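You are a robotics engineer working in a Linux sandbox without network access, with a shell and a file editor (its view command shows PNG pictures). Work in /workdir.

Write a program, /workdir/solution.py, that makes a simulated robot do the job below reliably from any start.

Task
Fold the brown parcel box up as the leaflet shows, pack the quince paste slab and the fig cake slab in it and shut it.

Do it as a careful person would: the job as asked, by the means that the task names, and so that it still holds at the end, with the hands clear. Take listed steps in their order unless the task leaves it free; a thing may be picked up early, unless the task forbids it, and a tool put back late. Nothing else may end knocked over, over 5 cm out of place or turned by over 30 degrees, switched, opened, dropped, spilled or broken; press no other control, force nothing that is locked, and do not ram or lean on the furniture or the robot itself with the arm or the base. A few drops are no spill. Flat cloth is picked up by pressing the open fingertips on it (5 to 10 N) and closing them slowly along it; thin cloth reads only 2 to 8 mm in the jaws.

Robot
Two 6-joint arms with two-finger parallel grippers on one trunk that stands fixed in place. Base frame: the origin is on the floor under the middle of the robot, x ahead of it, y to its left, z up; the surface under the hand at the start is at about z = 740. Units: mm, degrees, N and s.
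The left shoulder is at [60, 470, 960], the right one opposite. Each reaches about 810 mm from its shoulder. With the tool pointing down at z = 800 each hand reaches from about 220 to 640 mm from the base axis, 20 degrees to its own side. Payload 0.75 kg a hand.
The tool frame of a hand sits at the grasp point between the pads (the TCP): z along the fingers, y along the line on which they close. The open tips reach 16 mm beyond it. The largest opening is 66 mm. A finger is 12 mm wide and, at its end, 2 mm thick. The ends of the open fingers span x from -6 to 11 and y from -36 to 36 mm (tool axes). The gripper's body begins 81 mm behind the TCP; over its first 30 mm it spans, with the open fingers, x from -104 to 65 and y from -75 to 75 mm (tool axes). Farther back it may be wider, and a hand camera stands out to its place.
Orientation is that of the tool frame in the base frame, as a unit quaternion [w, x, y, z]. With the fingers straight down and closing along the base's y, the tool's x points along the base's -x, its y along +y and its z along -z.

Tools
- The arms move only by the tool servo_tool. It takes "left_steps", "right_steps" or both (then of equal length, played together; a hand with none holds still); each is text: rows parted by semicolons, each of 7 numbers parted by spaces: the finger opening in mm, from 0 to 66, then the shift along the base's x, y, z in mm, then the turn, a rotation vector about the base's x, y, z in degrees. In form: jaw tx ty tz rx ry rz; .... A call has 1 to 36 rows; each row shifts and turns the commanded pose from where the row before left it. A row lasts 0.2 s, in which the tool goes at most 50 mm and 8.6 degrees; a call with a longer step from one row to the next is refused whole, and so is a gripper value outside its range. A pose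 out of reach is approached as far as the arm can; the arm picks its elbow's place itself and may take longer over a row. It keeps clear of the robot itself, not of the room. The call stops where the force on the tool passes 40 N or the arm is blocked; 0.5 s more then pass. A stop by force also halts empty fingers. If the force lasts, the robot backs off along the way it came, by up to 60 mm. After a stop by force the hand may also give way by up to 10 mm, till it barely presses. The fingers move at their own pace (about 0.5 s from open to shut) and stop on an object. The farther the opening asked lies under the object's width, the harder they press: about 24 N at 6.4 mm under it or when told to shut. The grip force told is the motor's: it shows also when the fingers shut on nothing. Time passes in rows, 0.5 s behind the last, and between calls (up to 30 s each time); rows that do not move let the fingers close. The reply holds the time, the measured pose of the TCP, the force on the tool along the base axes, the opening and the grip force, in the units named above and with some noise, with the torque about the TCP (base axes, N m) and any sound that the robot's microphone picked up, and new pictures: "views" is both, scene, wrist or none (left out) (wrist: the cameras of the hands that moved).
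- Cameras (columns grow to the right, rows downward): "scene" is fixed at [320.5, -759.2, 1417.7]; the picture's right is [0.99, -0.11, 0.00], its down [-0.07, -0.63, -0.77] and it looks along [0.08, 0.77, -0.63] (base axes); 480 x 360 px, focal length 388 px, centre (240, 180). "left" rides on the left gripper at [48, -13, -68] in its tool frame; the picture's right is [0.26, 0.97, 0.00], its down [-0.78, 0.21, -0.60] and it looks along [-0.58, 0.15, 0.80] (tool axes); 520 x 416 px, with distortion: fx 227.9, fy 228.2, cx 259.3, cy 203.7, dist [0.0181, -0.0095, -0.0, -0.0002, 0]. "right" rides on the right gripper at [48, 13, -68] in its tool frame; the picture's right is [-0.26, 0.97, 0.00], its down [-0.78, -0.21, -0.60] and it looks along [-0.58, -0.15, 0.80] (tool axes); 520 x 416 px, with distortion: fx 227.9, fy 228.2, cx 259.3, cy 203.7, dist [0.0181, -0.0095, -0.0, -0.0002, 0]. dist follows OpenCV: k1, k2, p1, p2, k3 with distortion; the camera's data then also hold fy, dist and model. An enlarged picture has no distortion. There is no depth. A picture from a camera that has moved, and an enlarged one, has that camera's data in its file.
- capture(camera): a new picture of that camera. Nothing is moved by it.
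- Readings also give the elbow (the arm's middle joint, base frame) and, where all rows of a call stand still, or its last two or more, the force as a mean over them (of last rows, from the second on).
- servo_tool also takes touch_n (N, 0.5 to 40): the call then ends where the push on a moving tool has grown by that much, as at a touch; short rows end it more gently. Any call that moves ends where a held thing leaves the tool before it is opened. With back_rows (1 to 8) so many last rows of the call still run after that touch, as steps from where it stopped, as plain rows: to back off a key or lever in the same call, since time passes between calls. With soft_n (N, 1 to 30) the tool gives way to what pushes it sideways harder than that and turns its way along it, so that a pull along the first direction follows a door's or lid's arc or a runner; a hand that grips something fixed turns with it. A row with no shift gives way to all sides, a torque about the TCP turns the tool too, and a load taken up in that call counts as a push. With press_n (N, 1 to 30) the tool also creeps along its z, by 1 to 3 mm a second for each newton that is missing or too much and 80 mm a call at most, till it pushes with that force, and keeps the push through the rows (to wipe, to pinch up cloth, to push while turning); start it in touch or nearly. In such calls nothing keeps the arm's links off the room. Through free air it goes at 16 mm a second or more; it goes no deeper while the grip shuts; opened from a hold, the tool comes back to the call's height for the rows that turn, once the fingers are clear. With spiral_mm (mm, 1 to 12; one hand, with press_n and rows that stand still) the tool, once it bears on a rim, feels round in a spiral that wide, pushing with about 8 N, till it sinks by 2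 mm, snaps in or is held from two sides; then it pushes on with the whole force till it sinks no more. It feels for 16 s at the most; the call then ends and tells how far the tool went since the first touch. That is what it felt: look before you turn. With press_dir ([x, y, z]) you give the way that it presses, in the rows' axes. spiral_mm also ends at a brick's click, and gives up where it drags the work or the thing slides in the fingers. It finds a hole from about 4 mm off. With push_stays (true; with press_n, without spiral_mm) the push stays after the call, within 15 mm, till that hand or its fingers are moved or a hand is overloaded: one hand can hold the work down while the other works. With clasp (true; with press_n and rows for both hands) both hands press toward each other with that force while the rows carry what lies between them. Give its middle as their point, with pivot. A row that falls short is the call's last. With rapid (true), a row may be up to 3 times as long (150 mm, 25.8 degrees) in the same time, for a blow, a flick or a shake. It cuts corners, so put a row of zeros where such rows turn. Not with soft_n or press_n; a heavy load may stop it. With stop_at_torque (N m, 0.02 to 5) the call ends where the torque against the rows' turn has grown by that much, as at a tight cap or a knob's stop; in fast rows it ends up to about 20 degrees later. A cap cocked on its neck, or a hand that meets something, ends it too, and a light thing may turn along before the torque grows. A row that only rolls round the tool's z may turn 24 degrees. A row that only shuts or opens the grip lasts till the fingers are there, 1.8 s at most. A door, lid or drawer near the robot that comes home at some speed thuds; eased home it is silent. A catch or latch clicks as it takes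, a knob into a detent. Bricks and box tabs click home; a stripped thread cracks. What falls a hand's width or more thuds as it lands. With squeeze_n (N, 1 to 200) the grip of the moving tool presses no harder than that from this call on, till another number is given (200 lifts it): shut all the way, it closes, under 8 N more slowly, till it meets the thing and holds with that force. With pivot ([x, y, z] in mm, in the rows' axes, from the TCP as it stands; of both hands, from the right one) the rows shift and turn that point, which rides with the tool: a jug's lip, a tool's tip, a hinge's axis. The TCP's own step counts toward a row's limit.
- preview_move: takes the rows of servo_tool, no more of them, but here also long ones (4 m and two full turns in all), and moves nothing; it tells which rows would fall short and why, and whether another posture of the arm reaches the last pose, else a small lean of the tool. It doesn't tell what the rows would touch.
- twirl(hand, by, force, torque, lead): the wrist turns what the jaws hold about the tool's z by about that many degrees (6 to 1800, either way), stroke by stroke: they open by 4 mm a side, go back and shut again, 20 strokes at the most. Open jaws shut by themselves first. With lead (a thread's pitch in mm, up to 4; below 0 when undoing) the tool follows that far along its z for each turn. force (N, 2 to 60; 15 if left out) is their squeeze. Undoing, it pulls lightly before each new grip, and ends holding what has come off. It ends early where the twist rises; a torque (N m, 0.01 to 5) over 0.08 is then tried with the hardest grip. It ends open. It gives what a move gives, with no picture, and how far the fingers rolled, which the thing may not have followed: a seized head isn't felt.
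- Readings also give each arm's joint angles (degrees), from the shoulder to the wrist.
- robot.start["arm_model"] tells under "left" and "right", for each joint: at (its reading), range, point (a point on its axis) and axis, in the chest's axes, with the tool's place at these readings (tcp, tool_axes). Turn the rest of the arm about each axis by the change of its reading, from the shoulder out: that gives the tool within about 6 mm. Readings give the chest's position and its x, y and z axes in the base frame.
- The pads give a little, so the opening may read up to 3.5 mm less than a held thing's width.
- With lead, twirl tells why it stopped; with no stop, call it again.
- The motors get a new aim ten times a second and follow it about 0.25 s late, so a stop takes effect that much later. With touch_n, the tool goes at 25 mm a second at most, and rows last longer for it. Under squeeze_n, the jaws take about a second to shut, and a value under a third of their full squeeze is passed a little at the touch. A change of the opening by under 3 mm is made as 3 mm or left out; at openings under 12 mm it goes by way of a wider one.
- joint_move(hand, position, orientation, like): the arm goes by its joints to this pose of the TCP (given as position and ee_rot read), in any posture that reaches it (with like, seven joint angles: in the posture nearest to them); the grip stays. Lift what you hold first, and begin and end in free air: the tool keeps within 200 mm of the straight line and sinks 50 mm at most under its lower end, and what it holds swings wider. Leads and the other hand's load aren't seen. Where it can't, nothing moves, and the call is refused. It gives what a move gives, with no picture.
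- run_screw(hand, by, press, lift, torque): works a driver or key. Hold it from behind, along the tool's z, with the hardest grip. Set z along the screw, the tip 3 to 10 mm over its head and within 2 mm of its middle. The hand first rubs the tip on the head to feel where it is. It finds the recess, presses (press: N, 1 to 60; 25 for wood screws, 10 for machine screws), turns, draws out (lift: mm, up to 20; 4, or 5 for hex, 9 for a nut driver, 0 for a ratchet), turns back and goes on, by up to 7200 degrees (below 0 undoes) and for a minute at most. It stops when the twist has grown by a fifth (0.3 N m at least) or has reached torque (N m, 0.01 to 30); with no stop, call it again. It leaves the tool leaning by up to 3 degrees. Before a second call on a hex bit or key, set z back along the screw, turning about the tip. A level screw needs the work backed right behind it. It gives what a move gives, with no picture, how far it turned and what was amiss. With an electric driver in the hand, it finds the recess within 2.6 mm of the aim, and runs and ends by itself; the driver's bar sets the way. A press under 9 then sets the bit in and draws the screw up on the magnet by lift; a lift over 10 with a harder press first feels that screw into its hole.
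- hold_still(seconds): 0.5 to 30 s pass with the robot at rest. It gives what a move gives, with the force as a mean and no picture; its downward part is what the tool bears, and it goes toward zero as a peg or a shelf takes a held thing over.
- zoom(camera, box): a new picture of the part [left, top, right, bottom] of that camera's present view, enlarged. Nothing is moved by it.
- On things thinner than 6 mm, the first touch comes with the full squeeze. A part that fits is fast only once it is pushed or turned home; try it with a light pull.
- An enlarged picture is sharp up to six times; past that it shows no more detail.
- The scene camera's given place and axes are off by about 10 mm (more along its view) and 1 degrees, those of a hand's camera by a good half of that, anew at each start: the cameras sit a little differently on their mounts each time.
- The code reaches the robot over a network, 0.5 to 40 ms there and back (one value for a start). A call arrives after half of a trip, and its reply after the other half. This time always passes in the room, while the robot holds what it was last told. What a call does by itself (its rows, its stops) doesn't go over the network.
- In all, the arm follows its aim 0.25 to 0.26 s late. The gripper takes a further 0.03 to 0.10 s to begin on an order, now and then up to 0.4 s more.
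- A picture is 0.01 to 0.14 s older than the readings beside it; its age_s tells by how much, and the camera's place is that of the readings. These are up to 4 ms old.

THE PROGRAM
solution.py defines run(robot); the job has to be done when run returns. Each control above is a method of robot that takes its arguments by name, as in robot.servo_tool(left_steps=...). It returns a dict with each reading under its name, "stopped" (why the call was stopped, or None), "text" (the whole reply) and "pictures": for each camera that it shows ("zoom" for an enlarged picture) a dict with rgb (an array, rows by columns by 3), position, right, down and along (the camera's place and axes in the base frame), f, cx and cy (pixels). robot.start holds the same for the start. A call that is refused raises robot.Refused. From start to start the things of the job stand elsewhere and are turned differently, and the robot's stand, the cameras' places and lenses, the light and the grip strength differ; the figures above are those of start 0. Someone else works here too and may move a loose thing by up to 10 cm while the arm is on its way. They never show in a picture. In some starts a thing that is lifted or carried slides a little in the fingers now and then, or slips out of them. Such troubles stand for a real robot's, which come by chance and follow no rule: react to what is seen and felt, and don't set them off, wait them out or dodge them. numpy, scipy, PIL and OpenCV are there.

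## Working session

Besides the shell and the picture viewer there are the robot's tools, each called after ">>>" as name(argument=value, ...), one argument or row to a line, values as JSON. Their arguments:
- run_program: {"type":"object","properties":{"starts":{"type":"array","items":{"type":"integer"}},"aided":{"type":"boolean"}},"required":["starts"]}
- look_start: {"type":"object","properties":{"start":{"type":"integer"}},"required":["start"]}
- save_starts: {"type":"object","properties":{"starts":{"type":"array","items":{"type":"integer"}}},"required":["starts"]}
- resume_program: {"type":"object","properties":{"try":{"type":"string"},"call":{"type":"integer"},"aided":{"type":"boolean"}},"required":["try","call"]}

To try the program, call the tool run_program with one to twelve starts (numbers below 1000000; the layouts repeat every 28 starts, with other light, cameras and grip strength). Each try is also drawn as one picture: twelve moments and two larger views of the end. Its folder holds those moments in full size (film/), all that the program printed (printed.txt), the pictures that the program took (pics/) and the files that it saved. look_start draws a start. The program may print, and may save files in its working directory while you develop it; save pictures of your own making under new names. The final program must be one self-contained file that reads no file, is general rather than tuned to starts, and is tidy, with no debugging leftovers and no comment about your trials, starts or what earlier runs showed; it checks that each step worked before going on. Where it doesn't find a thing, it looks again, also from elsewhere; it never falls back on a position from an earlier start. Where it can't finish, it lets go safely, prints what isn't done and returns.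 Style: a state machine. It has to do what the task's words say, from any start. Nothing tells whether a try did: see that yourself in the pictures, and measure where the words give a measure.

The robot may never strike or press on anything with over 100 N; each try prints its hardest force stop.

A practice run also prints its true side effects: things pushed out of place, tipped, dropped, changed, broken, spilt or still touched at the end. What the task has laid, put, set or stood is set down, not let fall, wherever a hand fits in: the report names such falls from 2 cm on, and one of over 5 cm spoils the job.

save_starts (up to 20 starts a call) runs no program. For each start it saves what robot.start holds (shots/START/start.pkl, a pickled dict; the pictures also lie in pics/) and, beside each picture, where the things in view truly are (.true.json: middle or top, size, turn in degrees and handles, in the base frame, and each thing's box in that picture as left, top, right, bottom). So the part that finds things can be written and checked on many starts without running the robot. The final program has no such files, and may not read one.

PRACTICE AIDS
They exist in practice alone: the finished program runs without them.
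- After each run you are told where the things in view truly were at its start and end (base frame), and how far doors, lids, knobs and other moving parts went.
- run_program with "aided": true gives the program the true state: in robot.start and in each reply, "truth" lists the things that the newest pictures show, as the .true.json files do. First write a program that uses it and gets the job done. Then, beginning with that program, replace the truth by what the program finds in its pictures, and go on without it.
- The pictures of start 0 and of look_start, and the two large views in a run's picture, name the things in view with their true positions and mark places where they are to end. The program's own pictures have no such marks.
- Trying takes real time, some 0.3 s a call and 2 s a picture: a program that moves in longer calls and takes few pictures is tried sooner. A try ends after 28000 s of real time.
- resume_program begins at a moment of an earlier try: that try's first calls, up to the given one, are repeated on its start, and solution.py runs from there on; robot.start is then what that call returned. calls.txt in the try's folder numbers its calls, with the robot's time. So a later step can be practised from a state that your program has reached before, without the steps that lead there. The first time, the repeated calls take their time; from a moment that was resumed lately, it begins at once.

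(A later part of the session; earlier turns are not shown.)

```bash
cd /workdir && python3 tools/summ.py 110 && python3 tools/summ.py 110 59 'flap' 'lid shut' | cut -c1-260 | head -120
```

```text
29: bf qpso fcso lbei:92/92 rbei:90/90 bwc:27/26 bwc:39/39 fwc fwu:74/74 fei:92/92 lsl: rsl: qpsp fcsp wi:92/93 fb:61/60 ls
51: bf fcso lbei:91/90 rbei:90/90 bwc:26/26 bwc:38/39 fwc fwu:73/73 fei:92/92 lsl: rsl: qpsp fcsp wi:92/94 fb:61/50 ls:87/91
52: bf qpso <#16 the quince paste slab is not in the fingers> fcso lbei:92/90 rbei:90/90 bwc:26/26 bwc:39/39 fwc fwu:73/73 fei:92/92 lsl: rsl: qpsp fcsp <#315 the fig cake slab is not in the fingers> fcsp <#329 the fig cake slab is not in the fingers> fcsp wi:93/94 fb:61/54 ls:87/91
53: bf qpso fcso lbei:91/90 rbei:91/90 bwc:26/26 bwc:39/39 fwc fwu:73/73 fei:92/92 lsl: rsl: qpsp fcsp wi:93/94 fb:59/51 ls
54: bf fcso <#16 the fig cake slab is not where it was> fcso lbei:85/90 rbei:90/89 bwc:26/26 bwc:40/40 fwc fwu:73/73 fei:92/93 lsl: rsl: qpsp fcsp wi:92/91 fb:62/60 ls:85/91
55: bf bf qpso <#28 the quince paste slab is not where it was> qpso lbei:90/89 rbei:92/90 bwc:26/27 bwc:39/39 fwc fwu:73/73 fei:92/92 lsl: rsl: qpsp fcsp wi:91/93 fb:61/60 ls:85/91
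56: bf qpso fcso lbei:93/90 rbei:90/89 bwc:26/26 bwc:39/39 fwc fwu:73/73 fei:91/92 lsl: rsl: qpsp fcsp wi:94/95 fb:62/47 ls:88/91
57: bf qpso fcso lbei:91/90 rbei:91/90 bwc:26/26 bwc:39/39 fwc fwu:73/73 fei:92/92 lsl: rsl: qpsp fcsp wi:91/92 fb:61/48 ls
58: bf fcso lbei:91/90 rbei:91/90 bwc:26/26 bwc:39/39 fwc fwu:72/73 fei:92/94 lsl: rsl: qpsp fcsp <#296 the fig cake slab is not in the fingers> fcsp wi:92/94 fb:62/60 ls
59: bf qpso fcso lbei:90/90 rbei:90/90 bwc:27/27 bwc:39/39 fwc fwu:73/73 fei:91/92 lsl: rsl: qpsp fcsp wi:91/91 fb:62/60 ls:50/51 ls:51/52 ls:52/53 ls
60: bf fcso lbei:91/90 rbei:91/90 bwc:26/26 bwc:39/39 fwc fwu:72/72 fei:92/92 lsl: rsl: qpsp fcsp wi:92/95 fb:62/60 ls:87/91
61: bf qpso lbei:90/90 rbei:91/90 bwc:26/26 bwc:39/39 fwc fwu:73/73 fei:92/94 lsl: rsl: qpsp fcsp wi:92/93 fb:61/61 ls:86/91
== #366 t=636 flap bent 1
   MOVED box [348 0 741] [338 -121 741] -91.0 0
   MOVED qui [355 37 753] [346 -85 753] 0.0 0
   MOVED fig [352 -36 753] [341 -158 753] -3.0 0
  look#373 692 x=339.1/338.0 y=-117.7/-121.0 yaw=-0.1/0.0 lt=80.6/93.0~2 li=98.0/86.4~2 lw=92.2/99.4~2 q(8.0,36,0) f(3.0,-37,-2)
#380 pinched [0.1 0.1 0.7] [8 9 3] [-2 -0 21] 1.8 T[338,-121,741 y0 t0] lfe=90 li=86 lt=95 lw=99 q(8.0,36,0) f(3.0,-37,-2)
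#383 level T[338,-121,741 y0 t0] flap=76 q(8.0,36,0) f(3.0,-37,-2) l:e[-1.6 1.2 -0.5]F[-2 1 21] r:e[-2.5 1.1 8.4]F[-1 3 4]
#385 round T[338,-121,741 y0 t0] flap=115 q(8.0,36,0) f(3.0,-37,-2) l:e[-1.7 1.2 -0.5]F[-2 0 20] r:e[1.9 0.2 18.1]F[-4 -3 4]
  look#391 654 x=339.0/338.0 y=-117.9/-121.0 yaw=-0.0/0.0 flap=62.1/60.7~2 lt=80.6/94.9~2 li=98.0/85.4~2 lfe=93.2/89.5~2 lw=92.2/99.3~2 q(8.0,36,0) f(3.0,-37,-2)
== #391 t=688 lid shut 1
#395 fork T[348,-121,741 y-2 t0] flap=115 front=90 lfe=90 li=86 lt=94 lw=99 lid=10 q(-0.3,36,3) f(-1.7,-37,0) l:e[-0.2 0 -0 ]F[4 -6 0] r:e[-1.3 0.3 -8.2]F[6 7 7]
#397 60 T[348,-125,741 y-1 t0] flap=86 lid=74 q(-0.6,36,2) f(-3.3,-38,-1) l:e[-0.2 0 -0 ]F[3 -5 0] r:e[-4.7 -5.6 -16.2]F[0 0 4]
HIGH#398 right [-4 -10 30] [0 0 -9] [286 -108 811] shut_lid attempt
#399 pressed T[348,-125,741 y-1 t0] flap=33 lid=87 q(-0.6,36,2) f(-3.3,-38,-1) l:e[-0.2 0 -0 ]F[4 -6 -0] r:e[4.6 -5.4 2 ]F[-4 -10 30]
  look#404 637 x=349.8/348.0 y=-121.3/-125.0 yaw=-0.3/-1.0 lid=50.0/51.3 flap=55.4/51.1 lt=80.6/93.7~2 li=98.0/85.6~2 lfe=93.2~2 lw=92.2/99.1~2 q(-0.6,36,3) f(-3.3,-38,-1)
== #404 t=710 lid shut 2
   MOVED box [348 -125 741] [364 -127 741] -92.0 0
   MOVED qui [348 -89 753] [364 -91 753] 1.0 0
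   MOVED fig [344 -163 753] [359 -166 753] -2.0 0
#408 fork T[364,-127,741 y-2 t0] back=90 flap=76 front=91 li=86 lt=94 lw=99 lid=65 q(-1.3,36,3) f(-3.6,-39,0) r:e[-4.5 -2.4 -8.4]F[-0 2 3]
#410 60 T[364,-127,741 y-2 t0] flap=74 lid=72 q(-1.3,36,3) f(-3.6,-39,0) r:e[-4.3 -3.8 -9 ]F[0 0 3]
#412 pressed T[364,-127,741 y-2 t0] flap=41 lid=87 q(-1.3,36,3) f(-3.6,-39,0) r:e[-0.2 -3.1 3.1]F[-2 -3 21]
  look#417 655 x=366.1/364.0 y=-123.2/-127.0 yaw=-1.2/-2.0 front=87.2/90.8 lid=51.7/52.9 flap=55.1/51.1 lt=80.5/93.7~2 li=98.0/85.7~2 lw=92.1/99.1~2 q(-1.3,36,3) f(-3.6,-39,0)
== #417 t=733 lid shut 3
   MOVED box [364 -127 741] [381 -129 741] -92.0 0
   MOVED qui [364 -91 753] [380 -93 753] 0.0 0
   MOVED fig [359 -166 753] [375 -168 753] -3.0 0
#421 fork T[381,-129,741 y-2 t0] flap=77 front=91 li=86 lt=94 lw=99 lid=66 rt=83 q(-2.3,36,2) f(-4.6,-39,-1) l:e[0 -0 -0.1]F[1 0 4] r:e[-3.5 -2.8 -8.9]F[0 2 4]
#423 60 T[381,-129,741 y-2 t0] flap=74 lid=72 q(-2.3,36,2) f(-4.6,-39,-1) l:e[0 -0 -0.1]F[2 -1 3] r:e[-3.5 -3.3 -9.6]F[-1 -1 2]
#425 pressed T[381,-129,741 y-2 t0] flap=40 lid=87 q(-2.3,36,2) f(-4.6,-39,-1) l:e[0 -0 -0.1]F[1 -1 3] r:e[0.6 -2.6 3.2]F[-0 -2 21]
  look#430 666 x=382.6/381.0 y=-125.3/-129.0 yaw=-1.6/-2.0 front=86.5/90.8 lid=52.2/53.5 flap=55.4/51.1 lt=80.5/93.7~2 li=98.0/85.7~2 lw=92.0/99.1~2 q(-2.3,36,2) f(-4.6,-39,-1)
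== #430 t=756 lid shut 4
```

```bash
cd /workdir && wc -l src/*.py && cat src/f_job.py | tail -150
```

```text
   59 src/a_math.py
   84 src/b_box.py
  265 src/c_vision.py
  230 src/d_arms.py
  112 src/dev.py
  248 src/e_work.py
  495 src/f_job.py
   55 src/g_run.py
 1548 total
        return self.at(-18, s * v, z) + finger * astride(self.axes @ [0, -s, 0], R, jaw), R, jaw

    def side_edge(self, name):
        """Distance and angle of a side's free edge from the crease of its outer wall."""
        s = SIDE[name]
        _, v, z = self.axes.T @ (self.on_panel(name + ' inner', 0, s * 231.8, CARD / 2)[0] - self.at(0, s * 98.2, CARD / 2))
        return np.hypot(v, z), np.degrees(np.arctan2(z, s * v))

    def roll_side(self, name):
        """Push a side up and over its ears with the inner finger; the outer one keeps the outer wall upright."""
        rig, hand, (length, start) = self.rig, self.hands[name], self.side_edge(name)

        def under_edge(a, gap=0, height=0):
            depth, jaw = np.interp(a, [start, 85], [14, 20]), np.interp(a, [start, 85], [24, 66])
            return self.fork(name, 100.7 + length * cosd(a) + gap, 1.5 + length * sind(a) - depth + height, 28, jaw, -1)

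        def between(outer, inner):
            v, z = np.subtract(inner, outer)
            return self.fork(name, *outer, np.degrees(np.arctan2(z, -v)), min(66, np.hypot(v, z)))

        self.travel({name: under_edge(start, 20, 10)}, 150)
        rig.move({name: [under_edge(start, 15)] + [under_edge(a) for a in np.linspace(start, 90, 8)] + [STILL]}, mm=15)
        peek(self, name, 'upright')  # DEV
        self.box.update(side_at(name, SPRUNG))
        over = (((132, 78), (74, 109)), ((114, 61), (56, 92)), ((99, 54), (51, 80)))
        rig.move({name: [between(*tips) for tips in over] + [STILL]}, mm=8)
        peek(self, name, 'broken')  # DEV
        down = (((99.5, 38), (50, 57)), ((99.7, 29), (58, 40)), ((99.7, 23), (68, 30)), ((99.7, 17), (72, 19)), ((99.7, 9), (71, 9)))
        rig.move({name: [between(*tips) for tips in down] + [STILL]}, mm=5, deg=3, free=True)
        peek(self, name, 'down')  # DEV

    def lock_side(self, name):
        """Pinch a rolled side, press down and lean the outer finger on its top till the tabs click in."""
        s, hand, R = SIDE[name], self.hands[name], self.lean(name, 0, 0, 180)
        loose = hand.aim, hand.R, hand.jaw, SLACK
        wall = hand.tip - astride(self.axes @ [0, -s, 0], hand.axes, hand.opening - 9)

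        def leaning(tip, tilt, force=14):
            corner, Q = np.r_[tip[:2], TABLE + 67] + self.axes @ [0, s * 4.5, 0], rotv(self.axes[:, 0] * s * tilt)
            return corner + Q @ (tip - corner - self.axes @ [0, s * max(0, tilt - 5) * 0.48, 0]), Q @ R, 0, -force * UP

        def moves():
            for _ in range(3):
                yield [(wall, self.lean(name, 0, 3, 180), 0), STILL]
                yield from [[leaning(hand.tip, *load)] for load in ((0,), (6,), (10,), (14,), (14, 3), (18,), (18, 3))]
                yield [loose]

        for way in moves():
            self.rig.move({name: way + [STILL]}, mm=5, deg=2, squeeze_n=200)
            peek(self, name, 'lock')  # DEV
            if 'click' in self.rig.reply.get('heard', ''):
                self.box.update(side_at(name, LOCKED), front=88, back=88)
                break
        self.let_go([name])

    def close_left(self):
        self.take_hold('right', self.front_grip)
        if self.angle('left outer') < 20:
            self.crease_side('left', self.front_grip)
        self.raise_back('left')
        self.brace('right')
        self.box['left outer'] -= 12
        self.look('left outer', 'front', 'back', hands=['left'])
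        if not 78 < self.angle('back') < 93:
            raise Hitch('the back wall has not stayed upright')
        self.roll_side('left')
        self.lock_side('left')

    def close_right(self):
        self.take_hold('left', self.wall_grip)
        if self.angle('right outer') < 20:
            self.crease_side('right', self.wall_grip)
        self.roll_side('right')
        self.lock_side('right')

    # ---- the lid

    def lid_angle(self):
        """How far the lid leans forward from upright."""
        return self.angle('back') + self.angle('lid') - 90

    def fold_wings(self):
        self.bring(MIDDLE, 20, 8)
        folds, poses = {}, {h: self.lean(h, -self.lid_angle(), 30, 90) for h in HANDS}
        for h, s in SIDE.items():
            crease, R = self.on_panel('lid', 188, s * 87.2, CARD / 2)
            folds[h] = Fold(crease, self.axes @ [0, -s, 0], 40, 250, R[:, 2])
        self.fold_tabs('wing', folds, poses, poses, 125)

    def flap_fold(self, lid):
        crease, R = self.on_panel('lid', 231.4, 15, CARD / 2, lid=lid + 90 - self.angle('back'))
        return Fold(crease, -R[:, 0], 44, 420, R[:, 2])

    def bend_flap(self):
        """With the left hand holding the box down, pinch the flap and swing it level; then the upper finger pushes
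        it on round. It keeps enough spring to hold the lid shut by bearing on the front wall."""
        self.bring(RIGHT, 14)
        rig, start = self.rig, self.lid_angle()
        fold = self.flap_fold(start)

        def grip(a):
            return fold.at(a), self.lean('right', -start - 0.88 * a, 0, 90)

        def finger(a, gap=0):
            R = self.lean('right', -start - np.interp(a, [90, 140], [76, 60]), 0, 90)
            return fold.at(a, side=1) + astride(fold.inward, R, 26) - gap * R[:, 2], R, 26

        self.travel({'left': self.wall_top('left', 12)})
        rig.move({'left': [self.wall_top('left'), (None, None, None, -17 * UP), STILL]}, mm=5)
        self.pinch({'right': grip(self.angle('flap'))}, 40, 35, CLEAR)
        rig.move({'right': [grip(a) for a in np.linspace(self.angle('flap'), 88, 15)] + [STILL]})
        snap(self, 'level')  # DEV
        rig.move({'right': [finger(a) for a in np.linspace(92, 140, 11)] + [STILL]})
        snap(self, 'round')  # DEV
        self.box['flap'] = FLAP_REST
        rig.move({'right': [finger(a) for a in np.linspace(135, 70, 8)] + [finger(70, 40)]})

    def shut_lid(self):
        """One finger brings the lid down, the other keeps the flap bent in till it is behind the front wall."""
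        if self.lid_angle() < 15:
            self.bring(RIGHT, 25, 8)
        rig, start = self.rig, self.lid_angle()

        def fork(lid, flap=115, away=0):
            fold, tilt = self.flap_fold(lid), np.interp(lid, [0, 60], [10, -36])
            R, front = self.lean('right', tilt, 0, 90), fold.at(flap, 37, 1)
            jaw = ((front - fold.crease) @ fold.up + CARD / 2) / cosd(lid + tilt) + np.interp(flap, [106, 115], [16, 0])
            return front - astride(fold.up, R, jaw) - away * R[:, 2], R, jaw, (70 - flap) / np.interp(lid, [5, 30], [13, 7]) * UP

        def press(lid, force):
            stage = lid if start < 58 else 90
            tilt, jaw = np.interp(stage, [62, 84], [-36, 2]), np.interp(stage, [70, 78], [38, 66])
            R, spot = self.lean('right', tilt, 0, 90), self.on_panel('lid', 201, 15, 0, lid=lid + 90 - self.angle('back'))[0]
            return spot + astride(-self.axes[:, 0], R, jaw), R, jaw, -force * UP

        if start < 58:
            self.travel({'right': fork(start, 70, 35)}, 238)
            rig.move({'right': [fork(start, 70, 10), STILL]}, mm=8, free=True)
            rig.move({'right': [fork(start, a) for a in range(70, 116, 9)] + [STILL]}, mm=8)
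            snap(self, 'fork')  # DEV
            rig.move({'right': [fork(a) for a in np.linspace(start, 60, 13)] + [STILL]})
            snap(self, '60')  # DEV
        else:
            tip, R, jaw, _ = press(start, 0)
            self.travel({'right': (tip + 20 * UP, R, jaw)}, 160)
        rig.move({'right': [press(a, 6) for a in np.linspace(max(start, 62), 90, 15)] + [press(90, 9), STILL]})
        self.box.update(lid=180 - self.angle('back'), flap=90)
        snap(self, 'pressed')  # DEV
        self.pressed = self.hands['right'].tip[2] < TABLE + 73
```

```bash
cd /workdir && cat src/f_job.py | head -350
```

```text
# ---------------------------------------------------------------- the steps of the job

SURVEY = (((-50, 150, 250), (0, 0, 0)), ((-10, 150, 150), (0, 20, 0)), ((50, 160, 120), (20, 38, 0)),
          ((30, 150, 120), (10, 25, 50)), ((60, 150, 140), (0, 0, 95)), ((60, 150, 150), (-22, 0, 45)),
          ((0, 150, 150), (0, 10, -40)), ((-30, 190, CLEAR), (0, 0, 10)))
LOOKOUTS = ((380, 350), (280, 330), (480, 260), (290, 470), (460, 480), (320, 130))

# Places for the box. Flat, it has to stay clear of the leaflet; its front wall can only rise and be got at away from
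# the robot; and the flap stands so high that it has to be near the right shoulder.
NEAR, ROCKING, FAR, MIDDLE, RIGHT = (305, 0), (330, 0), (380, 0), (345, 0), (342, -125)
ASIDE = ((420, 410), (400, 470), (470, 480))


class Job(Bench):
    def survey(self):
        """Look at the flat blank from several sides and calibrate the arms and cameras on it."""
        rig = self.rig
        self.box = box = search_blank([rig.view(camera) for camera in (*HANDS, 'scene')])
        if box is None:
            self.travel({h: (np.array([400, SIDE[h] * 150, TABLE + 300]), lean(h), 66) for h in HANDS}, CLEAR)
            raise Hitch('the flat box is not to be seen')
        views = []
        for (dx, dy, z), angles in SURVEY:
            spots = {h: np.array([max(box['x'], 310) + dx, box['y'] + SIDE[h] * dy, TABLE + z]) for h in HANDS}
            rig.move({h: [(spots[h], lean(h, *angles), 66), STILL, STILL] for h in HANDS}, mm=40, deg=7.5, free=True, views='wrist')
            views += [rig.view(h, rig.reply['pictures'][h]) for h in HANDS]
        views.append(rig.close_view(self.at(50, 0, 50), 330))
        for first in (True, False):
            seen = [v for v in views if fit_box(climb(box, [v]) if first else box, [v], {}, [(15, 4)], (30, 24, 16, 10, 6, 4, 3))[2] > 60]
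            if len(seen) < 10:
                raise Hitch('too few pictures show the flat box')
            box, misfit = rig.calibrate(box, seen)
            log('calibrated', len(seen), round(misfit, 2), *(np.r_[h.offset, h.mount] for h in self.hands.values()), rig.scene_shift)  # DEV
            views = [rig.place(v) for v in views]
        self.box, self.calibrated = box, misfit < 1.5
        self.note_slabs(views[:-1])

    # ---- the slabs

    def seek(self, slab):
        """Look for a slab over both sides of the table."""
        self.slabs.pop(slab, None)
        for x, y in LOOKOUTS:
            self.travel({h: (np.array([x, SIDE[h] * y, TABLE + CLEAR]), lean(h), 66) for h in HANDS}, CLEAR)
            self.note_slabs([self.rig.view(h) for h in HANDS])
            if slab in self.slabs:
                return
        raise Hitch(f'the {slab} is not to be seen')

    def lies_aside(self, slab):
        if slab not in self.slabs:
            return False
        x, y, _ = self.slabs[slab]
        return len(self.locked) == 2 or 345 < x < 510 and abs(y) > 345

    def slab_grip(self, name, slab, tilt):
        """Pose that takes a slab across its width, with the wrist spun as near to its packing pose as it can be."""
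        x, y, yaw = self.slabs[slab]
        shoulder = self.hands[name].arm.points[0]
        most = min(200, 162 + SIDE[name] * np.degrees(np.arctan2(shoulder[1] - y, x - shoulder[0])))
        spin = most - (most + SIDE[name] * yaw) % 180
        return np.array([x, y, TABLE + 8]), rotv(UP * SIDE[name] * (180 - spin)) @ lean(name, tilt, 0, 180)

    def pick_up(self, slab, tilt):
        """Take a slab gently; the hand looks at it again from close above before it goes down. Returns the hand."""
        if slab not in self.slabs:
            self.seek(slab)
        name = HANDS[int(self.slabs[slab][1] < 0)]
        for _ in range(3):
            spot, R = self.slab_grip(name, slab, tilt)
            self.travel({name: (spot + 45 * UP, R, 66)}, 0)
            seen = find_slabs(self.rig.view(name))
            log('   slab', seen, TRUTH.get(slab, {}).get('centre'), TRUTH.get(slab, {}).get('yaw'))  # DEV
            if slab not in seen:
                self.seek(slab)
                raise Hitch(f'the {slab} is not where it was')
            shift, self.slabs[slab] = seen[slab] - self.slabs[slab], seen[slab]
            if np.hypot(*shift[:2]) < 8 and abs(sind(shift[2])) < 0.1:
                break
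        spot, R = spot + np.r_[shift[:2], 0], rotv(UP * ((shift[2] + 90) % 180 - 90)) @ R
        self.rig.move({name: [(spot + 25 * UP, R), (spot + 8 * UP,), STILL]}, mm=10, free=True)
        self.rig.move({name: [(spot, R), STILL]}, mm=4)
        self.rig.move({name: [(None, None, 0), STILL, STILL]}, squeeze_n=4)
        peek(self, name, 'gripped')  # DEV
        self.check_grip(name, slab)
        return name

    def check_grip(self, name, slab):
        if not 38 < self.hands[name].opening < 54:
            del self.slabs[slab]
            raise Hitch(f'the {slab} is not in the fingers')

    def set_down(self, name, slab, spot, R):
        hand = self.hands[name]
        self.rig.move({name: [(spot + 8 * UP, R), STILL]}, mm=4, free=True)
        self.check_grip(name, slab)
        self.rig.move({name: [(spot, R, None, -1.5 * UP), STILL]}, mm=4)
        peek(self, name, 'down')  # DEV
        self.rig.move({name: [(None, None, min(66, hand.opening + 12), SLACK), STILL, STILL, (spot + 95 * UP,), STILL]}, mm=20)
        del self.slabs[slab]
        self.note_slabs([self.rig.view(name)])
        log('   lies', self.slabs.get(slab), self.packed, TRUTH.get(slab, {}).get('centre'))  # DEV

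    def put_aside(self, slab):
        """Carry a slab, low over the table, out of the room that the box and the hands need."""
        if slab not in self.slabs:
            return self.seek(slab)
        name = self.pick_up(slab, 0)
        hand, card = self.hands[name], to_room(placed(self.box), EDGE_PANEL, np.c_[EDGE_AT, np.zeros(len(EDGE_AT))])
        spots = [np.array([x, SIDE[name] * y, hand.tip[2]]) for x, y in ASIDE]
        spot, R = max(spots, key=lambda p: min(85, np.linalg.norm(card - p, axis=1).min())), lean(name, 0, 0, 150)
        self.rig.move({name: [(hand.aim + 16 * UP,), STILL]}, mm=8, free=True)
        self.rig.move({name: self.way_to(name, spot + 16 * UP, R, 0, 0)}, mm=25, deg=7, free=True)
        self.set_down(name, slab, spot, R)

    def pack(self, slab):
        """Lower a slab into its hand's half of the box, with the hand leaning away from the lid, and set it down
        toward the back wall, so that the flap finds room in front of it."""
        self.bring(MIDDLE, 30, 8)
        name = self.pick_up(slab, -14)
        rig, hand, s, R = self.rig, self.hands[name], SIDE[name], self.lean(name, -14, 0, 180)
        ground = hand.tip[2] - TABLE
        beside, over_wall = self.at(-10, s * 230, ground), [self.at(-20, s * v, 92) for v in (165, 37)]
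        rig.move({name: [(hand.aim + 16 * UP,), STILL]}, mm=8, free=True)
        rig.move({name: self.way_to(name, beside + 18 * UP, R, 0, 0)}, mm=25, deg=7, free=True)
        self.check_grip(name, slab)
        seen = find_slabs(rig.view(name), hand.tip[2] - TABLE - ground).get(slab, hand.tip)
        off_centre = np.r_[seen[:2] - hand.tip[:2], 0]
        log('   in hand', off_centre, seen[2])  # DEV
        middle = self.at(2, s * (58 - hand.opening / 2), ground + CARD) - off_centre
        try:
            rig.move({name: [*((spot - off_centre,) for spot in over_wall), (middle + 80 * UP,), STILL]}, mm=25, free=True)
            self.check_grip(name, slab)
            rig.move({name: [(middle + 16 * UP, R), STILL]}, mm=15, free=True)
            self.set_down(name, slab, middle + 9 * self.axes[:, 0], R)
        finally:
            if hand.holds:
                rig.move({name: [(spot, R, 0, SLACK) for spot in (*over_wall[::-1], beside + 18 * UP)]}, mm=25, free=True)
                self.set_down(name, slab, beside, R)

    # ---- the end walls and their ears

    def bring(self, place, slack=8, turn=4):
        """Slide the box under both hands till it lies square to the robot at that place."""
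        for leeway in (1, 1, 1.5, 2):
            if self.angle('base') > 3:
                self.tip(0)
            off = abs(self.box['x'] - place[0]) / slack, abs(self.box['y'] - place[1]) / slack / 2, abs(self.box['yaw']) / turn
            if max(off) < leeway:
                return
            self.drag(place)
            self.look()
        raise Hitch('the box does not slide into place')

    def wall_top(self, name, height=0):
        """Pose with both fingertips hooked over the top of that hand's side wall."""
        return self.at(-12, SIDE[name] * 87, 72 + height), self.lean(name, 0, 56, -90), 66

    def drag(self, place):
        u = np.sign(self.box['yaw']) * np.clip(250 - self.box['x'] + 125 * abs(sind(self.box['yaw'])), 0, 40)

        def spot(name, height=0):
            if self.locked:
                return self.wall_top(name, height)
            return self.at(SIDE[name] * u, SIDE[name] * (125 - abs(u) / 3), CARD + 0.5 + height), self.lean(name, 0, 3, 15), 0

        self.travel({h: spot(h, 14) for h in HANDS})
        ways = {h: [spot(h), (None, None, None, -13 * UP), STILL] for h in HANDS}
        ends = {h: spot(h)[0] for h in HANDS}
        for _ in self.sliding(place, 8):
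            for h in HANDS:
                pull, ends[h] = spot(h)[0] - ends[h], spot(h)[0]
                ways[h].append((*spot(h), 4.5 * pull / max(np.linalg.norm(pull), 1) - 13 * UP))
        self.rig.move({h: way + [STILL] for h, way in ways.items()}, mm=6)

    def fold_back_ear(self, name):
        """Fold a back ear flat onto the back wall, so that it springs back to stand upright."""
        s, ear = SIDE[name], name + ' back ear'
        self.bring(NEAR, 12)
        self.hold(OTHER[name], 84, -s * 35, self.lean(OTHER[name], 0, 28, 0))
        fold = Fold(self.at(84, s * 95, CARD / 2), self.axes @ [0, -s, 0], 52, 160)
        if self.angle(ear) < 14:
            self.scoop(name, fold, self.lean(name, 0, 8, 0), 52)
        self.fold_over(name, fold, self.lean(name, 0, 25, 0), max(20, self.angle(ear)), 169)

    def ear_grip(self, name, angle, tilt, spin):
        """Pose that pinches a back ear near its tip, with the back wall at that angle to the table."""
        ear = name + ' back ear'
        tip, _ = self.on_panel(ear, 76 + spin / 18, SIDE[name] * 134, CARD / 2, base=0, back=angle, **{ear: 90})
        return tip, self.lean(name, tilt, 0, spin)

    def crease_back(self):
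        """Turn the back wall up by both its ears, as far as the wrists can follow, and ease it back to rest."""
        self.bring(NEAR if self.angle('back') < 15 else ROCKING, 25, 8)
        start = self.angle('back')
        peak = min(94, start + 68)
        rest = sprung_back(peak - 4) + 3

        def grips(angle, load=0.0):
            return {h: (*self.ear_grip(h, angle, 22 - (angle - start), 0), None, -load * UP) for h in HANDS}

        self.pinch(grips(start), 36, 45)
        up = [grips(a, np.interp(a, [start, start + 8, peak], [0, 2, 6])) for a in np.linspace(start, peak, 17)[1:]]
        self.rig.move({h: [step[h] for step in up] + [STILL] for h in HANDS})
        peek(self, 'left', 'raised')  # DEV
        down = [grips(peak + part * (rest - peak), 6 - 5 * part) for part in self.sliding(ROCKING, 12)]
        self.rig.move({h: [step[h] for step in down] + [STILL] for h in HANDS})
        self.rig.move({h: [(None, None, 36), STILL, STILL, (tip - 70 * R[:, 2], R, None, SLACK)]
                       for h, (tip, R, *_) in grips(rest).items()})

    def tip(self, angle):
        """Rock the box on its back crease, onto its floor (angle 0) or onto its back wall, with one finger."""
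        panel, u = ('back', 108) if angle else ('base', 5)
        way = [self.on_panel(panel, u, 0, CARD + 2, base=a)[0] for a in np.linspace(self.angle('base'), angle, 8)]
        R = self.lean('right', 0, 22, 0)
        self.travel({'right': (way[0] + 15 * UP, R, 0)}, 190)
        self.rig.move({'right': [(spot, R) for spot in way] + [STILL]}, mm=5)
        self.box['base'] = angle
        self.look()

    def crease_front(self):
        """Rock the box back, so that the front wall sticks up into the air. Pinch the wall there, bring the floor down
        by it and turn it upright against the table."""
        if self.angle('base') < 20:
            self.bring(ROCKING, 10)
            self.tip(self.angle('back'))
        tipped, start = self.angle('base'), self.angle('front')
        if tipped < 20:
            raise Hitch('the box has not stayed on its back wall')

        def grip(base, front, play=0):
            spot, _ = self.on_panel('front', -86, 26, CARD / 2, base=base, front=front)
            return spot, self.lean('left', max(-35, base + front + play - 90), 4, 90), None, -play / 2.5 * UP

        self.pinch({'left': grip(tipped, start)}, 38, 50, 170)
        way = [grip((1 - part) * tipped, start + part * (100 - start), 12 * part) for part in np.linspace(0, 1, 19)[1:]]
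        self.rig.move({'left': way + [STILL]})
        peek(self, 'left', 'turned')  # DEV
        self.box.update(x=FAR[0], y=FAR[1], yaw=0, base=0)
        self.rig.move({'left': [grip(0, a, (a - 45) / 5) for a in range(90, 59, -5)] + [(None, None, 66), STILL, STILL]}, mm=8)
        peek(self, 'left', 'eased')  # DEV
        spot, R, *_ = grip(0, 60)
        self.rig.move({'left': [(spot - 50 * R[:, 2], R, 66, SLACK)]}, mm=15)

    def stand_front(self):
        """Fold the front wall down over the floor, so far that it springs back to stand nearly upright."""
        self.bring(FAR, 18)
        self.hold('right', 33, -17, self.lean('right', 7, 20, -90), 18, 140)
        fold = Fold(self.at(-56.5, 35, CARD / 2), self.axes[:, 0], 64.9, 400)
        self.fold_over('left', fold, self.lean('left', -12, 22, 90), self.angle('front'), 146)

    def fold_front_ears(self):
        self.bring(FAR, 30, 8)
        tilt, folds = max(-17, self.angle('front') - 90), {}
        for h, s in SIDE.items():
            crease, R = self.on_panel('front', -90, s * 95, CARD / 2)
            folds[h] = Fold(crease, self.axes @ [0, -s, 0], 39, 160, R[:, 2])
        self.fold_tabs('front ear', folds, {h: self.lean(h, tilt, 0, -90) for h in HANDS},
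                       {h: self.lean(h, tilt + 5, 15, -90) for h in HANDS}, 130)

    # ---- the side walls

    def front_grip(self, name, tipped):
        """Pose that pinches the front wall upright, with the box tipped back by that angle."""
        front = max(86 - tipped, self.angle('front'))
        tip, _ = self.on_panel('front', -95, -SIDE[name] * 20, CARD / 2, base=tipped, front=front)
        return tip, self.lean(name, min(10, tipped + front - 89), 18, -90)

    def wall_grip(self, name, tipped):
        """Pose that pinches that hand's finished side wall, with the box tipped toward it by about that angle."""
        heel, Q = self.at(0, SIDE[name] * 99.7, 0), rotv(self.axes[:, 0] * SIDE[name] * (4 - tipped))
        return heel + Q @ (self.at(-18, SIDE[name] * 95, 20) - heel), Q @ self.lean(name, -4, 0, 180)

    def take_hold(self, name, grip):
        """Pinch the box by that grip, slide it to the middle of the table and hold it down there."""
        if self.angle(OTHER[name] + ' top') > 20:
            raise Hitch('the side has sprung open and is too bent to be rolled again')
        spot, R = grip(name, self.angle('base'))
        self.pinch({name: (spot, R)}, 60, 45 if grip == self.front_grip else 65)
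        down = grip(name, 2)
        self.box.update(x=MIDDLE[0], y=MIDDLE[1], yaw=0, base=0)
        self.rig.move({name: [down, grip(name, 2), (*grip(name, 0), None, -9 * UP), STILL]}, mm=8, deg=3)
        rest = self.angle('front')
        self.look('front', hands=[OTHER[name]])
        self.box['front'] = rest

    def crease_side(self, name, grip):
        """The other hand tips the box up by its grip, so that a finger gets under the flat side, and holds it
        down while the finger pushes the side nearly upright."""
        s, other = SIDE[name], OTHER[name]
        rest = self.hands[other].aim, self.hands[other].R

        def hold_down():
            peek(self, name, 'under')  # DEV
            self.rig.move({other: [rest, (None, None, None, -9 * UP), STILL]}, mm=8, deg=3)

        (low, R), (high, Q) = grip(other, 0), grip(other, 13)
        self.rig.move({other: [(None, None, None, SLACK), (rest[0] + high - low, Q @ R.T @ rest[1]), STILL]}, mm=8, deg=3)
        fold = Fold(self.at(-30, s * 98.2, CARD / 2), self.axes @ [0, -s, 0], 136.4, 230)
        self.fold_over(name, fold, self.lean(name, 0, 33, 0), 8, 92, once_under=hold_down)
        self.look(name + ' outer', 'front', hands=[name])
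        if self.angle(name + ' outer') < 20:
            raise Hitch(f'the {name} side has not come up')

    def raise_back(self, name):
        """Take the box over from the other hand by a back ear, and hold the back wall upright by that ear."""
        start = self.angle('back')

        def grip(angle):
            tip, R = self.ear_grip(name, angle, np.interp(angle, [start, 88], [18, -20]), 180)
            return tip, R, None, -np.interp(angle, [start, 88], [1, 12]) * UP

        self.pinch({name: grip(start)}, 36, 45, 140)
        self.stand_back([OTHER[name]])
        self.rig.move({name: [grip(a) for a in np.linspace(start, 88, 14)[1:]] + [STILL]})
        self.box.update(back=60, front=70)
        aim = 88
        for _ in range(4):
            self.look('back', 'front', hands=[OTHER[name]])
            if 81 < self.angle('back') < 91:
                return
            aim += np.clip(86 - self.angle('back'), -10, 12)
            self.rig.move({name: [grip(aim), STILL, STILL]}, mm=2)
        raise Hitch('the back wall does not come upright')

    def brace(self, name):
        """Lay a finger across that hand's front ear and draw the front wall up by it, till the other finger lands on
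        the back ear. The two ears then form an arch with the hand as its keystone."""
        s, R, start = SIDE[name], self.lean(name, -12, 50, -102.5), self.angle('front')

        def place(angle):
            return self.on_panel(name + ' front ear', -109.7, s * 136.3, CARD / 2, front=angle)[0] + self.axes @ [23.5, -s * 17.5, 0]

        def push(angle):
            return self.axes @ rotv([0, angle - 52, 0]) @ [(angle - start) / 10, 0, -10]

        self.travel({name: (place(start) + 15 * UP, R, 18)})
        way = [(place(a), R, None, push(a)) for a in np.linspace(start, 87, 8)]
        self.rig.move({name: [(place(start), R), *way, (None, None, None, -20 * UP), STILL]}, mm=5)
        self.box['front'] = 86

    def fork(self, name, v, z, tilt, jaw, finger=1):
        """Pose astride a side wall, by the place of the outer fingertip (finger 1) or the inner one (-1)."""
        s = SIDE[name]
        R = self.lean(name, 0, tilt, np.interp(tilt, [12, 25], [180, np.interp(v, [140, 235], [166, 140])]))
        return self.at(-18, s * v, z) + finger * astride(self.axes @ [0, -s, 0], R, jaw), R, jaw

    def side_edge(self, name):
        """Distance and angle of a side's free edge from the crease of its outer wall."""
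        s = SIDE[name]
```

```bash
cd /workdir && cat src/g_run.py src/e_work.py
```

```text
# ---------------------------------------------------------------- the state machine

State = namedtuple('State', 'goal reached work creases tries')


def states(job):
    """The states in their order: what each is to bring about, the test for that, its work, and the creases it moves."""
    def bent(goal, crease, least, work):
        return State(goal, lambda: job.angle(crease) > least, work, [crease], 6)

    def crimped(goal, tab, work):
        return State(goal, lambda: all(job.angle(f'{h} {tab}') > 76 for h in HANDS), work, [], 4)

    return [
        State('box found', lambda: job.calibrated, job.survey, [], 3),
        *(State(slab + ' out of the way', partial(job.lies_aside, slab), partial(job.put_aside, slab), [], 8) for slab in SLABS),
        *(bent(h + ' back ear in', h + ' back ear', 68, partial(job.fold_back_ear, h)) for h in HANDS),
        bent('back wall creased', 'back', 31, job.crease_back),
        bent('front wall creased', 'front', 30, job.crease_front),
        bent('front wall up', 'front', 60, job.stand_front),
        crimped('front ears in', 'front ear', job.fold_front_ears),
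        State('left side locked', lambda: 'left' in job.locked, job.close_left, ['left outer'], 4),
        State('right side locked', lambda: 'right' in job.locked, job.close_right, ['right outer'], 4),
        *(State(slab + ' packed', partial(job.packed.__contains__, slab), partial(job.pack, slab), [], 6) for slab in SLABS),
        crimped('wings in', 'wing', job.fold_wings),
        State('flap bent', lambda: job.angle('flap') > 45, job.bend_flap, [], 4),
        State('lid shut', lambda: job.pressed and job.lid_angle() > 80, job.shut_lid, ['lid'], 4),
    ]


def attempt(robot, purpose, work):
    try:
        work()
    except (Hitch, robot.Refused) as hitch:
        print(f'{purpose}: {hitch}')
        log('HITCH', hitch)  # DEV
        return False
    return True


def run(robot):
    """Work on the first state whose goal is not reached, stand back to look at the outcome, and choose again."""
    job = Job(robot)
    machine, tried = states(job), Counter()
    while ahead := [state for state in machine if not (job.calibrated and state.reached())]:
        state = ahead[0]
        tried[state.goal] += 1
        if tried[state.goal] > state.tries:
            break
        if enter(job, state, tried): return print('DEV STOP', state.goal)  # DEV
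        attempt(robot, state.goal, state.work)
        review = partial(job.look, *state.creases)
        if job.calibrated and not any(attempt(robot, 'standing back', review) for _ in range(3)):
            break
    print('Not done: ' + ', '.join(state.goal for state in ahead) if ahead else 'The box is folded, packed and shut.')
# ---------------------------------------------------------------- working on card

STILL = (None,)
SLACK = np.zeros(3)
OTHER = {'left': 'right', 'right': 'left'}
CLEAR = 250  # fingertips this high over the table pass over everything


def lean(hand, toward_u=0.0, outward=0.0, spin=0.0):
    """Tool axes pointing down, the wrist leaning ahead and to its own side; at spin 0 the camera faces the robot."""
    s = SIDE[hand]
    back = np.array([sind(toward_u), s * sind(outward), np.sqrt(1 - sind(toward_u) ** 2 - sind(outward) ** 2)])
    return frame(-back, x=[-cosd(spin), s * sind(spin), 0])


def astride(inward, R, jaw=66):
    """From the outer fingertip to the middle between the tips."""
    return jaw / 2 * np.sign(R[:, 1] @ inward) * R[:, 1]


def sprung_back(peak):
    """The angle at which a crease rests after it was bent to the peak."""
    return 0.57 * (peak - 14)


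class Fold:
    """A panel that turns about its crease, which yields at that moment (N mm). Flat, it points against inward;
    at 90 degrees it points up."""

    def __init__(self, crease, inward, length, moment, up=UP):
        self.crease, self.inward, self.length, self.moment, self.up = crease, inward, length, moment, up

    def turn(self, angle):
        return rotv(np.cross(self.up, self.inward) * angle)

    def directions(self, angle):
        """Away from the crease, and the way the panel turns."""
        return self.turn(angle) @ -self.inward, self.turn(angle) @ self.up

    def at(self, angle, radius=None, side=0):
        """Point in the panel (side 0) or on its outer face (side 1), at its edge unless a radius is given."""
        radial, onward = self.directions(angle)
        return self.crease + (self.length if radius is None else radius) * radial - side * CARD / 2 * onward

    def push(self, angle, turning, pressing):
        """Push at the edge; its parts round the crease and toward it are shares of what makes the crease yield."""
        radial, onward = self.directions(angle)
        return self.moment / self.length * (turning * onward - pressing * radial)


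class Bench:
    """The rig, the things as they were last seen, and the moves that all the steps of the job are made of."""

    def __init__(self, robot):
        self.rig = Rig(robot)
        self.hands = self.rig.hands
        self.box, self.slabs = None, {}
        self.calibrated, self.packed, self.pressed = False, set(), False

    @property
    def axes(self):
        return rotv([0, 0, self.box['yaw']])

    @property
    def locked(self):
        return [side for side in HANDS if self.angle(side + ' inner') > 80]

    def at(self, u, v, z):
        return self.axes @ [u, v, z] + [self.box['x'], self.box['y'], TABLE]

    def angle(self, name):
        return self.box.get(name, 0)

    def on_panel(self, name, u, v, z, **angles):
        """Room place of a point of the flat blank, and the panel's turn, with some creases at other angles."""
        R, t = placed({**self.box, **angles})[name]
        return R @ [u, v, z] + t, R

    def lean(self, name, *angles):
        return self.axes @ lean(name, *angles)

    def sliding(self, place, steps):
        """Move the box's model step by step till it lies square at that place; yields the share of the way gone."""
        start = dict(self.box)
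        for part in np.linspace(0, 1, steps + 1)[1:]:
            self.box.update({key: start[key] + part * (end - start[key]) for key, end in zip(('x', 'y', 'yaw'), (*place, 0))})
            yield part

    def look(self, *moved, hands=HANDS):
        """Stand back and update the box and the slabs; moved names the creases that may be far from their last angles."""
        for _ in range(2):
            self.stand_back(hands, aslant='lid' in moved)
            before = self.at(0, 0, 0)
            views = [self.rig.view(name) for name in hands] + [self.rig.close_view(self.at(50, 0, 50), 330)]
            self.box, spread, count = track_box(self.box, views, moved)
            report(self, views, spread, count)  # DEV
            self.note_slabs(views[:-1])
            if np.linalg.norm(self.at(0, 0, 0) - before) < 40:
                break

    def note_slabs(self, views):
        for view in views:
            for slab, place in find_slabs(view).items():
                u, v, _ = self.axes.T @ (np.r_[place[:2], TABLE] - self.at(0, 0, 0))
                self.slabs[slab] = place
                if len(self.locked) == 2 and abs(u) < 55 and abs(v) < 90:
                    self.packed.add(slab)
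                else:
                    self.packed.discard(slab)

    def way_to(self, name, tip, R, jaw, height):
        """Way points up to a height over the table, across, and down to a pose; a long spin goes the way the wrist can."""
        hand = self.hands[name]
        start, end = (np.r_[p[:2], max(p[2], TABLE + height)] for p in (hand.aim, tip))
        first, last = ((np.degrees(np.arctan2(SIDE[name] * Q[1, 0], -Q[0, 0])) + 135) % 360 - 135 for Q in (hand.R, R))
        middle = [((start + end) / 2, lean(name, 0, 10, (first + last) / 2))] if abs(last - first) > 120 else []
        return [(start, None, None, SLACK), *middle, (end, R, jaw), (tip,), STILL]

    def travel(self, poses, height=130):
        """Take hands through free air to poses (tip, axes, jaw)."""
        self.rig.move({h: self.way_to(h, *pose[:3], height) for h, pose in poses.items()}, mm=40, deg=8, free=True, squeeze_n=200)

    def approach(self, poses, back, height=130):
        """Bring hands to poses along their fingers, from that far back; a halt just short of them takes out the sag."""
        self.travel({h: (tip - back * R[:, 2], R, jaw) for h, (tip, R, jaw) in poses.items()}, height)
        self.rig.move({h: [(tip - 10 * R[:, 2], R), STILL] for h, (tip, R, _) in poses.items()}, mm=15, free=True)
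        self.rig.move({h: [pose, STILL] for h, pose in poses.items()}, mm=5)

    def pinch(self, poses, jaw, back, height=130):
        """Take card between the fingers at poses (tip, axes)."""
        self.approach({h: (*pose[:2], jaw) for h, pose in poses.items()}, back, height)
        self.rig.move({h: [(None, None, 0), STILL, STILL] for h in poses})
        for h in poses: peek(self, h, 'pinched')  # DEV
        if not all(self.hands[h].holds for h in poses):
            raise Hitch('the fingers have missed the card')

    def let_go(self, names):
        """Stop pushing. Fingers that hold something open and draw straight back; others lift off."""
        ways = {}
        for name in names:
            hand = self.hands[name]
            jaw, off = (min(66, hand.opening + 30), -45 * hand.axes[:, 2]) if hand.holds else (None, 25 * UP)
            ways[name] = [(hand.tip, None, None, SLACK), (None, None, jaw), STILL, STILL, (hand.tip + off,)]
        self.rig.move(ways, mm=20)

    def stand_back(self, names=HANDS, aslant=False):
        """Take the hands up and away to where their cameras see the box from above, or aslant from its sides."""
        busy = [h for h in names if self.hands[h].holds or self.hands[h].push.any()]
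        if busy:
            self.let_go(busy)
        height, outward = (175, 35) if aslant else (CLEAR, 0)
        posts = {h: np.array([self.box['x'] - 30, self.box['y'] + SIDE[h] * 190, TABLE + height]) for h in names}
        self.travel({h: (post, lean(h, 0, outward, 10), 66) for h, post in posts.items()}, CLEAR)

    def hold(self, name, u, v, R, force=17, height=110):
        """Pin the card to the table with the shut fingertips."""
        spot = self.at(u, v, CARD + 0.5 + 5 * abs(R[2, 0]))
        self.travel({name: (spot + 14 * UP, R, 0)}, height)
        self.rig.move({name: [(spot, R), (None, None, None, -force * UP), STILL]}, mm=5)

    def work(self, name, way, mm=9, deg=6, **options):
        """Run way points that push on the card. If the other hand pins it, that one meets the level part of the push."""
        path, other = self.hands[name].path(way, mm, deg), self.hands[OTHER[name]]
        ways = {name: path}
        if other.push[2] < -1:
            ways[other.name] = [(None, None, None, np.r_[-0.8 * push[:2], other.push[2]]) for *_, push in path]
        self.rig.move(ways, mm + 1, deg + 1, **options)

    def scoop(self, name, fold, R, peak=46):
        """Give a flat panel a first bend: the outer finger lands beside its edge, presses on the edge and lifts it."""
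        shift = astride(fold.inward, R) + (5 * abs(R[2, 0]) - 0.6 - CARD / 2) * UP

        def ramp(height):
            return fold.at(0) + shift - (3.5 + 1.2 * height) * fold.inward + height * UP

        self.travel({name: (ramp(14), R, 66)}, 110)
        self.rig.move({name: [(ramp(7), R), STILL]}, mm=5, free=True)
        self.rig.move({name: [(ramp(2.5), R), STILL]}, mm=5, free=True)
        self.rig.move({name: [(ramp(0), R), (fold.at(0) + shift,)]}, mm=2)
        log('   down', self.axes.T @ (self.hands[name].tip - self.hands[name].aim))  # DEV
        way = [(fold.at(a) + shift, R, 66, fold.push(a, min(1, a / 8), 1.9)) for a in (0, 2, 4, 8, *range(16, peak + 1, 6))]
        self.work(name, way)
        peek(self, name, 'scooped')  # DEV
        rest = fold.at(sprung_back(peak)) + shift
        self.work(name, [(rest, R, 66, SLACK), (rest - 8 * fold.inward + 10 * UP,)])

    def fold_over(self, name, fold, R, rest, peak, depth=15, once_under=None):
        """Get the outer finger under a bent panel's edge, push the panel round to the peak and ease it back."""
        along, end = R[:, 2], max(rest, sprung_back(peak))
        flush = np.degrees(np.arctan2(-along[2], along @ fold.inward))
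        room = 8 + 1.5 * depth * along @ fold.inward
        first = min(depth, (fold.at(rest, side=1)[2] - TABLE - 4) / -along[2] - 5 * abs(R[2, 0]))

        def place(a, load=0.0, gap=0.0, height=0.0):
            deep = np.interp(a, [rest + 15, max(flush, rest + 16)], [first, depth])
            finger = fold.at(a, side=1) + deep * along if a < flush else fold.at(a, fold.length - deep, 1)
            jaw = np.interp(a, [35, 75, 120], [66, 32, 22])
            return finger + astride(fold.inward, R, jaw) - gap * fold.inward + height * UP, R, jaw, fold.push(a, load, load / 2)

        if np.linalg.norm(self.hands[name].aim - place(rest)[0]) > 45:
            self.travel({name: place(rest, 0, room, 30)}, 110)
        self.rig.move({name: [place(rest, 0, room, 8), STILL]}, free=True)
        self.work(name, [place(rest, 0, room), place(rest)])
        if once_under:
            once_under()
        way = [place(a, min(1, (a - rest) / (0.75 * rest + 14))) for a in (*np.arange(rest + 6, peak - 4, 8), peak)]
        self.work(name, way + [STILL], squeeze_n=10)
        peek(self, name, 'peak')  # DEV
        way = [place(a, (a - end) / (peak - end)) for a in np.linspace(peak, end, 7)[1:]]
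        self.work(name, way + [place(end, 0, 8, 20), place(end, 0, 14, 50), STILL], mm=15)

    def fold_tabs(self, tab, folds, grips, forks, peak):
        """Fold in the tabs on both sides of an upright panel. Each is pinched and twisted round while the other hand
        holds the panel still; then one finger pushes it on and crimps it flat against the panel."""
        rig = self.rig

        def grip(name, angle, away=0):
            R = folds[name].turn(angle) @ grips[name]
            return folds[name].at(angle) - away * R[:, 2], R

        def fork(name, angle, gap=0, away=0):
            fold, R = folds[name], forks[name]
            finger = fold.at(angle, 32, 1) - (4 + gap) * fold.inward
            jaw = 32 * sind(max(angle, 90)) + np.interp(angle, [90, 150], [10, 3.3])
            return finger - jaw / 2 * fold.up - away * R[:, 2], R, jaw + gap / 2

        self.pinch({h: grip(h, self.angle(f'{h} {tab}')) for h in HANDS}, 40, 50)
        for name in HANDS:
            key, hand = f'{name} {tab}', self.hands[name]
            if self.angle(key) < 45:
                rig.move({name: [grip(name, a) for a in np.linspace(self.angle(key), peak, 20)] + [STILL]}, deg=8)
                peek(self, name, 'twisted')  # DEV
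                if not hand.holds:
                    raise Hitch(f'the {key} has slipped out')
                self.box[key] = sprung_back(peak) - 5
                rig.move({name: [grip(name, a) for a in np.linspace(peak, self.angle(key), 11)]}, deg=8)
        for name in HANDS:
            off = grip(name, self.angle(f'{name} {tab}'), 50)
            rig.move({name: [(None, None, 30), STILL, STILL, off, fork(name, 45, 16, 55), STILL]}, deg=8, free=True)
            rig.move({name: [fork(name, 45, 16), STILL]}, mm=15, free=True)
            rig.move({name: [fork(name, a) for a in range(45, 165, 7)] + [STILL]}, mm=6)
            peek(self, name, 'pushed')  # DEV
        rig.move({h: [(*fork(h, 172)[:2], 0), STILL, STILL] for h in HANDS}, squeeze_n=16)
        for h in HANDS: peek(self, h, 'crimped')  # DEV
        self.box.update({f'{h} {tab}': 92 for h in HANDS if 2.8 < self.hands[h].opening < 12})
        rig.move({h: [fork(h, a) for a in range(150, 79, -10)] + [fork(h, 80, 16), fork(h, 80, 16, 60)] for h in HANDS}, squeeze_n=200)
```

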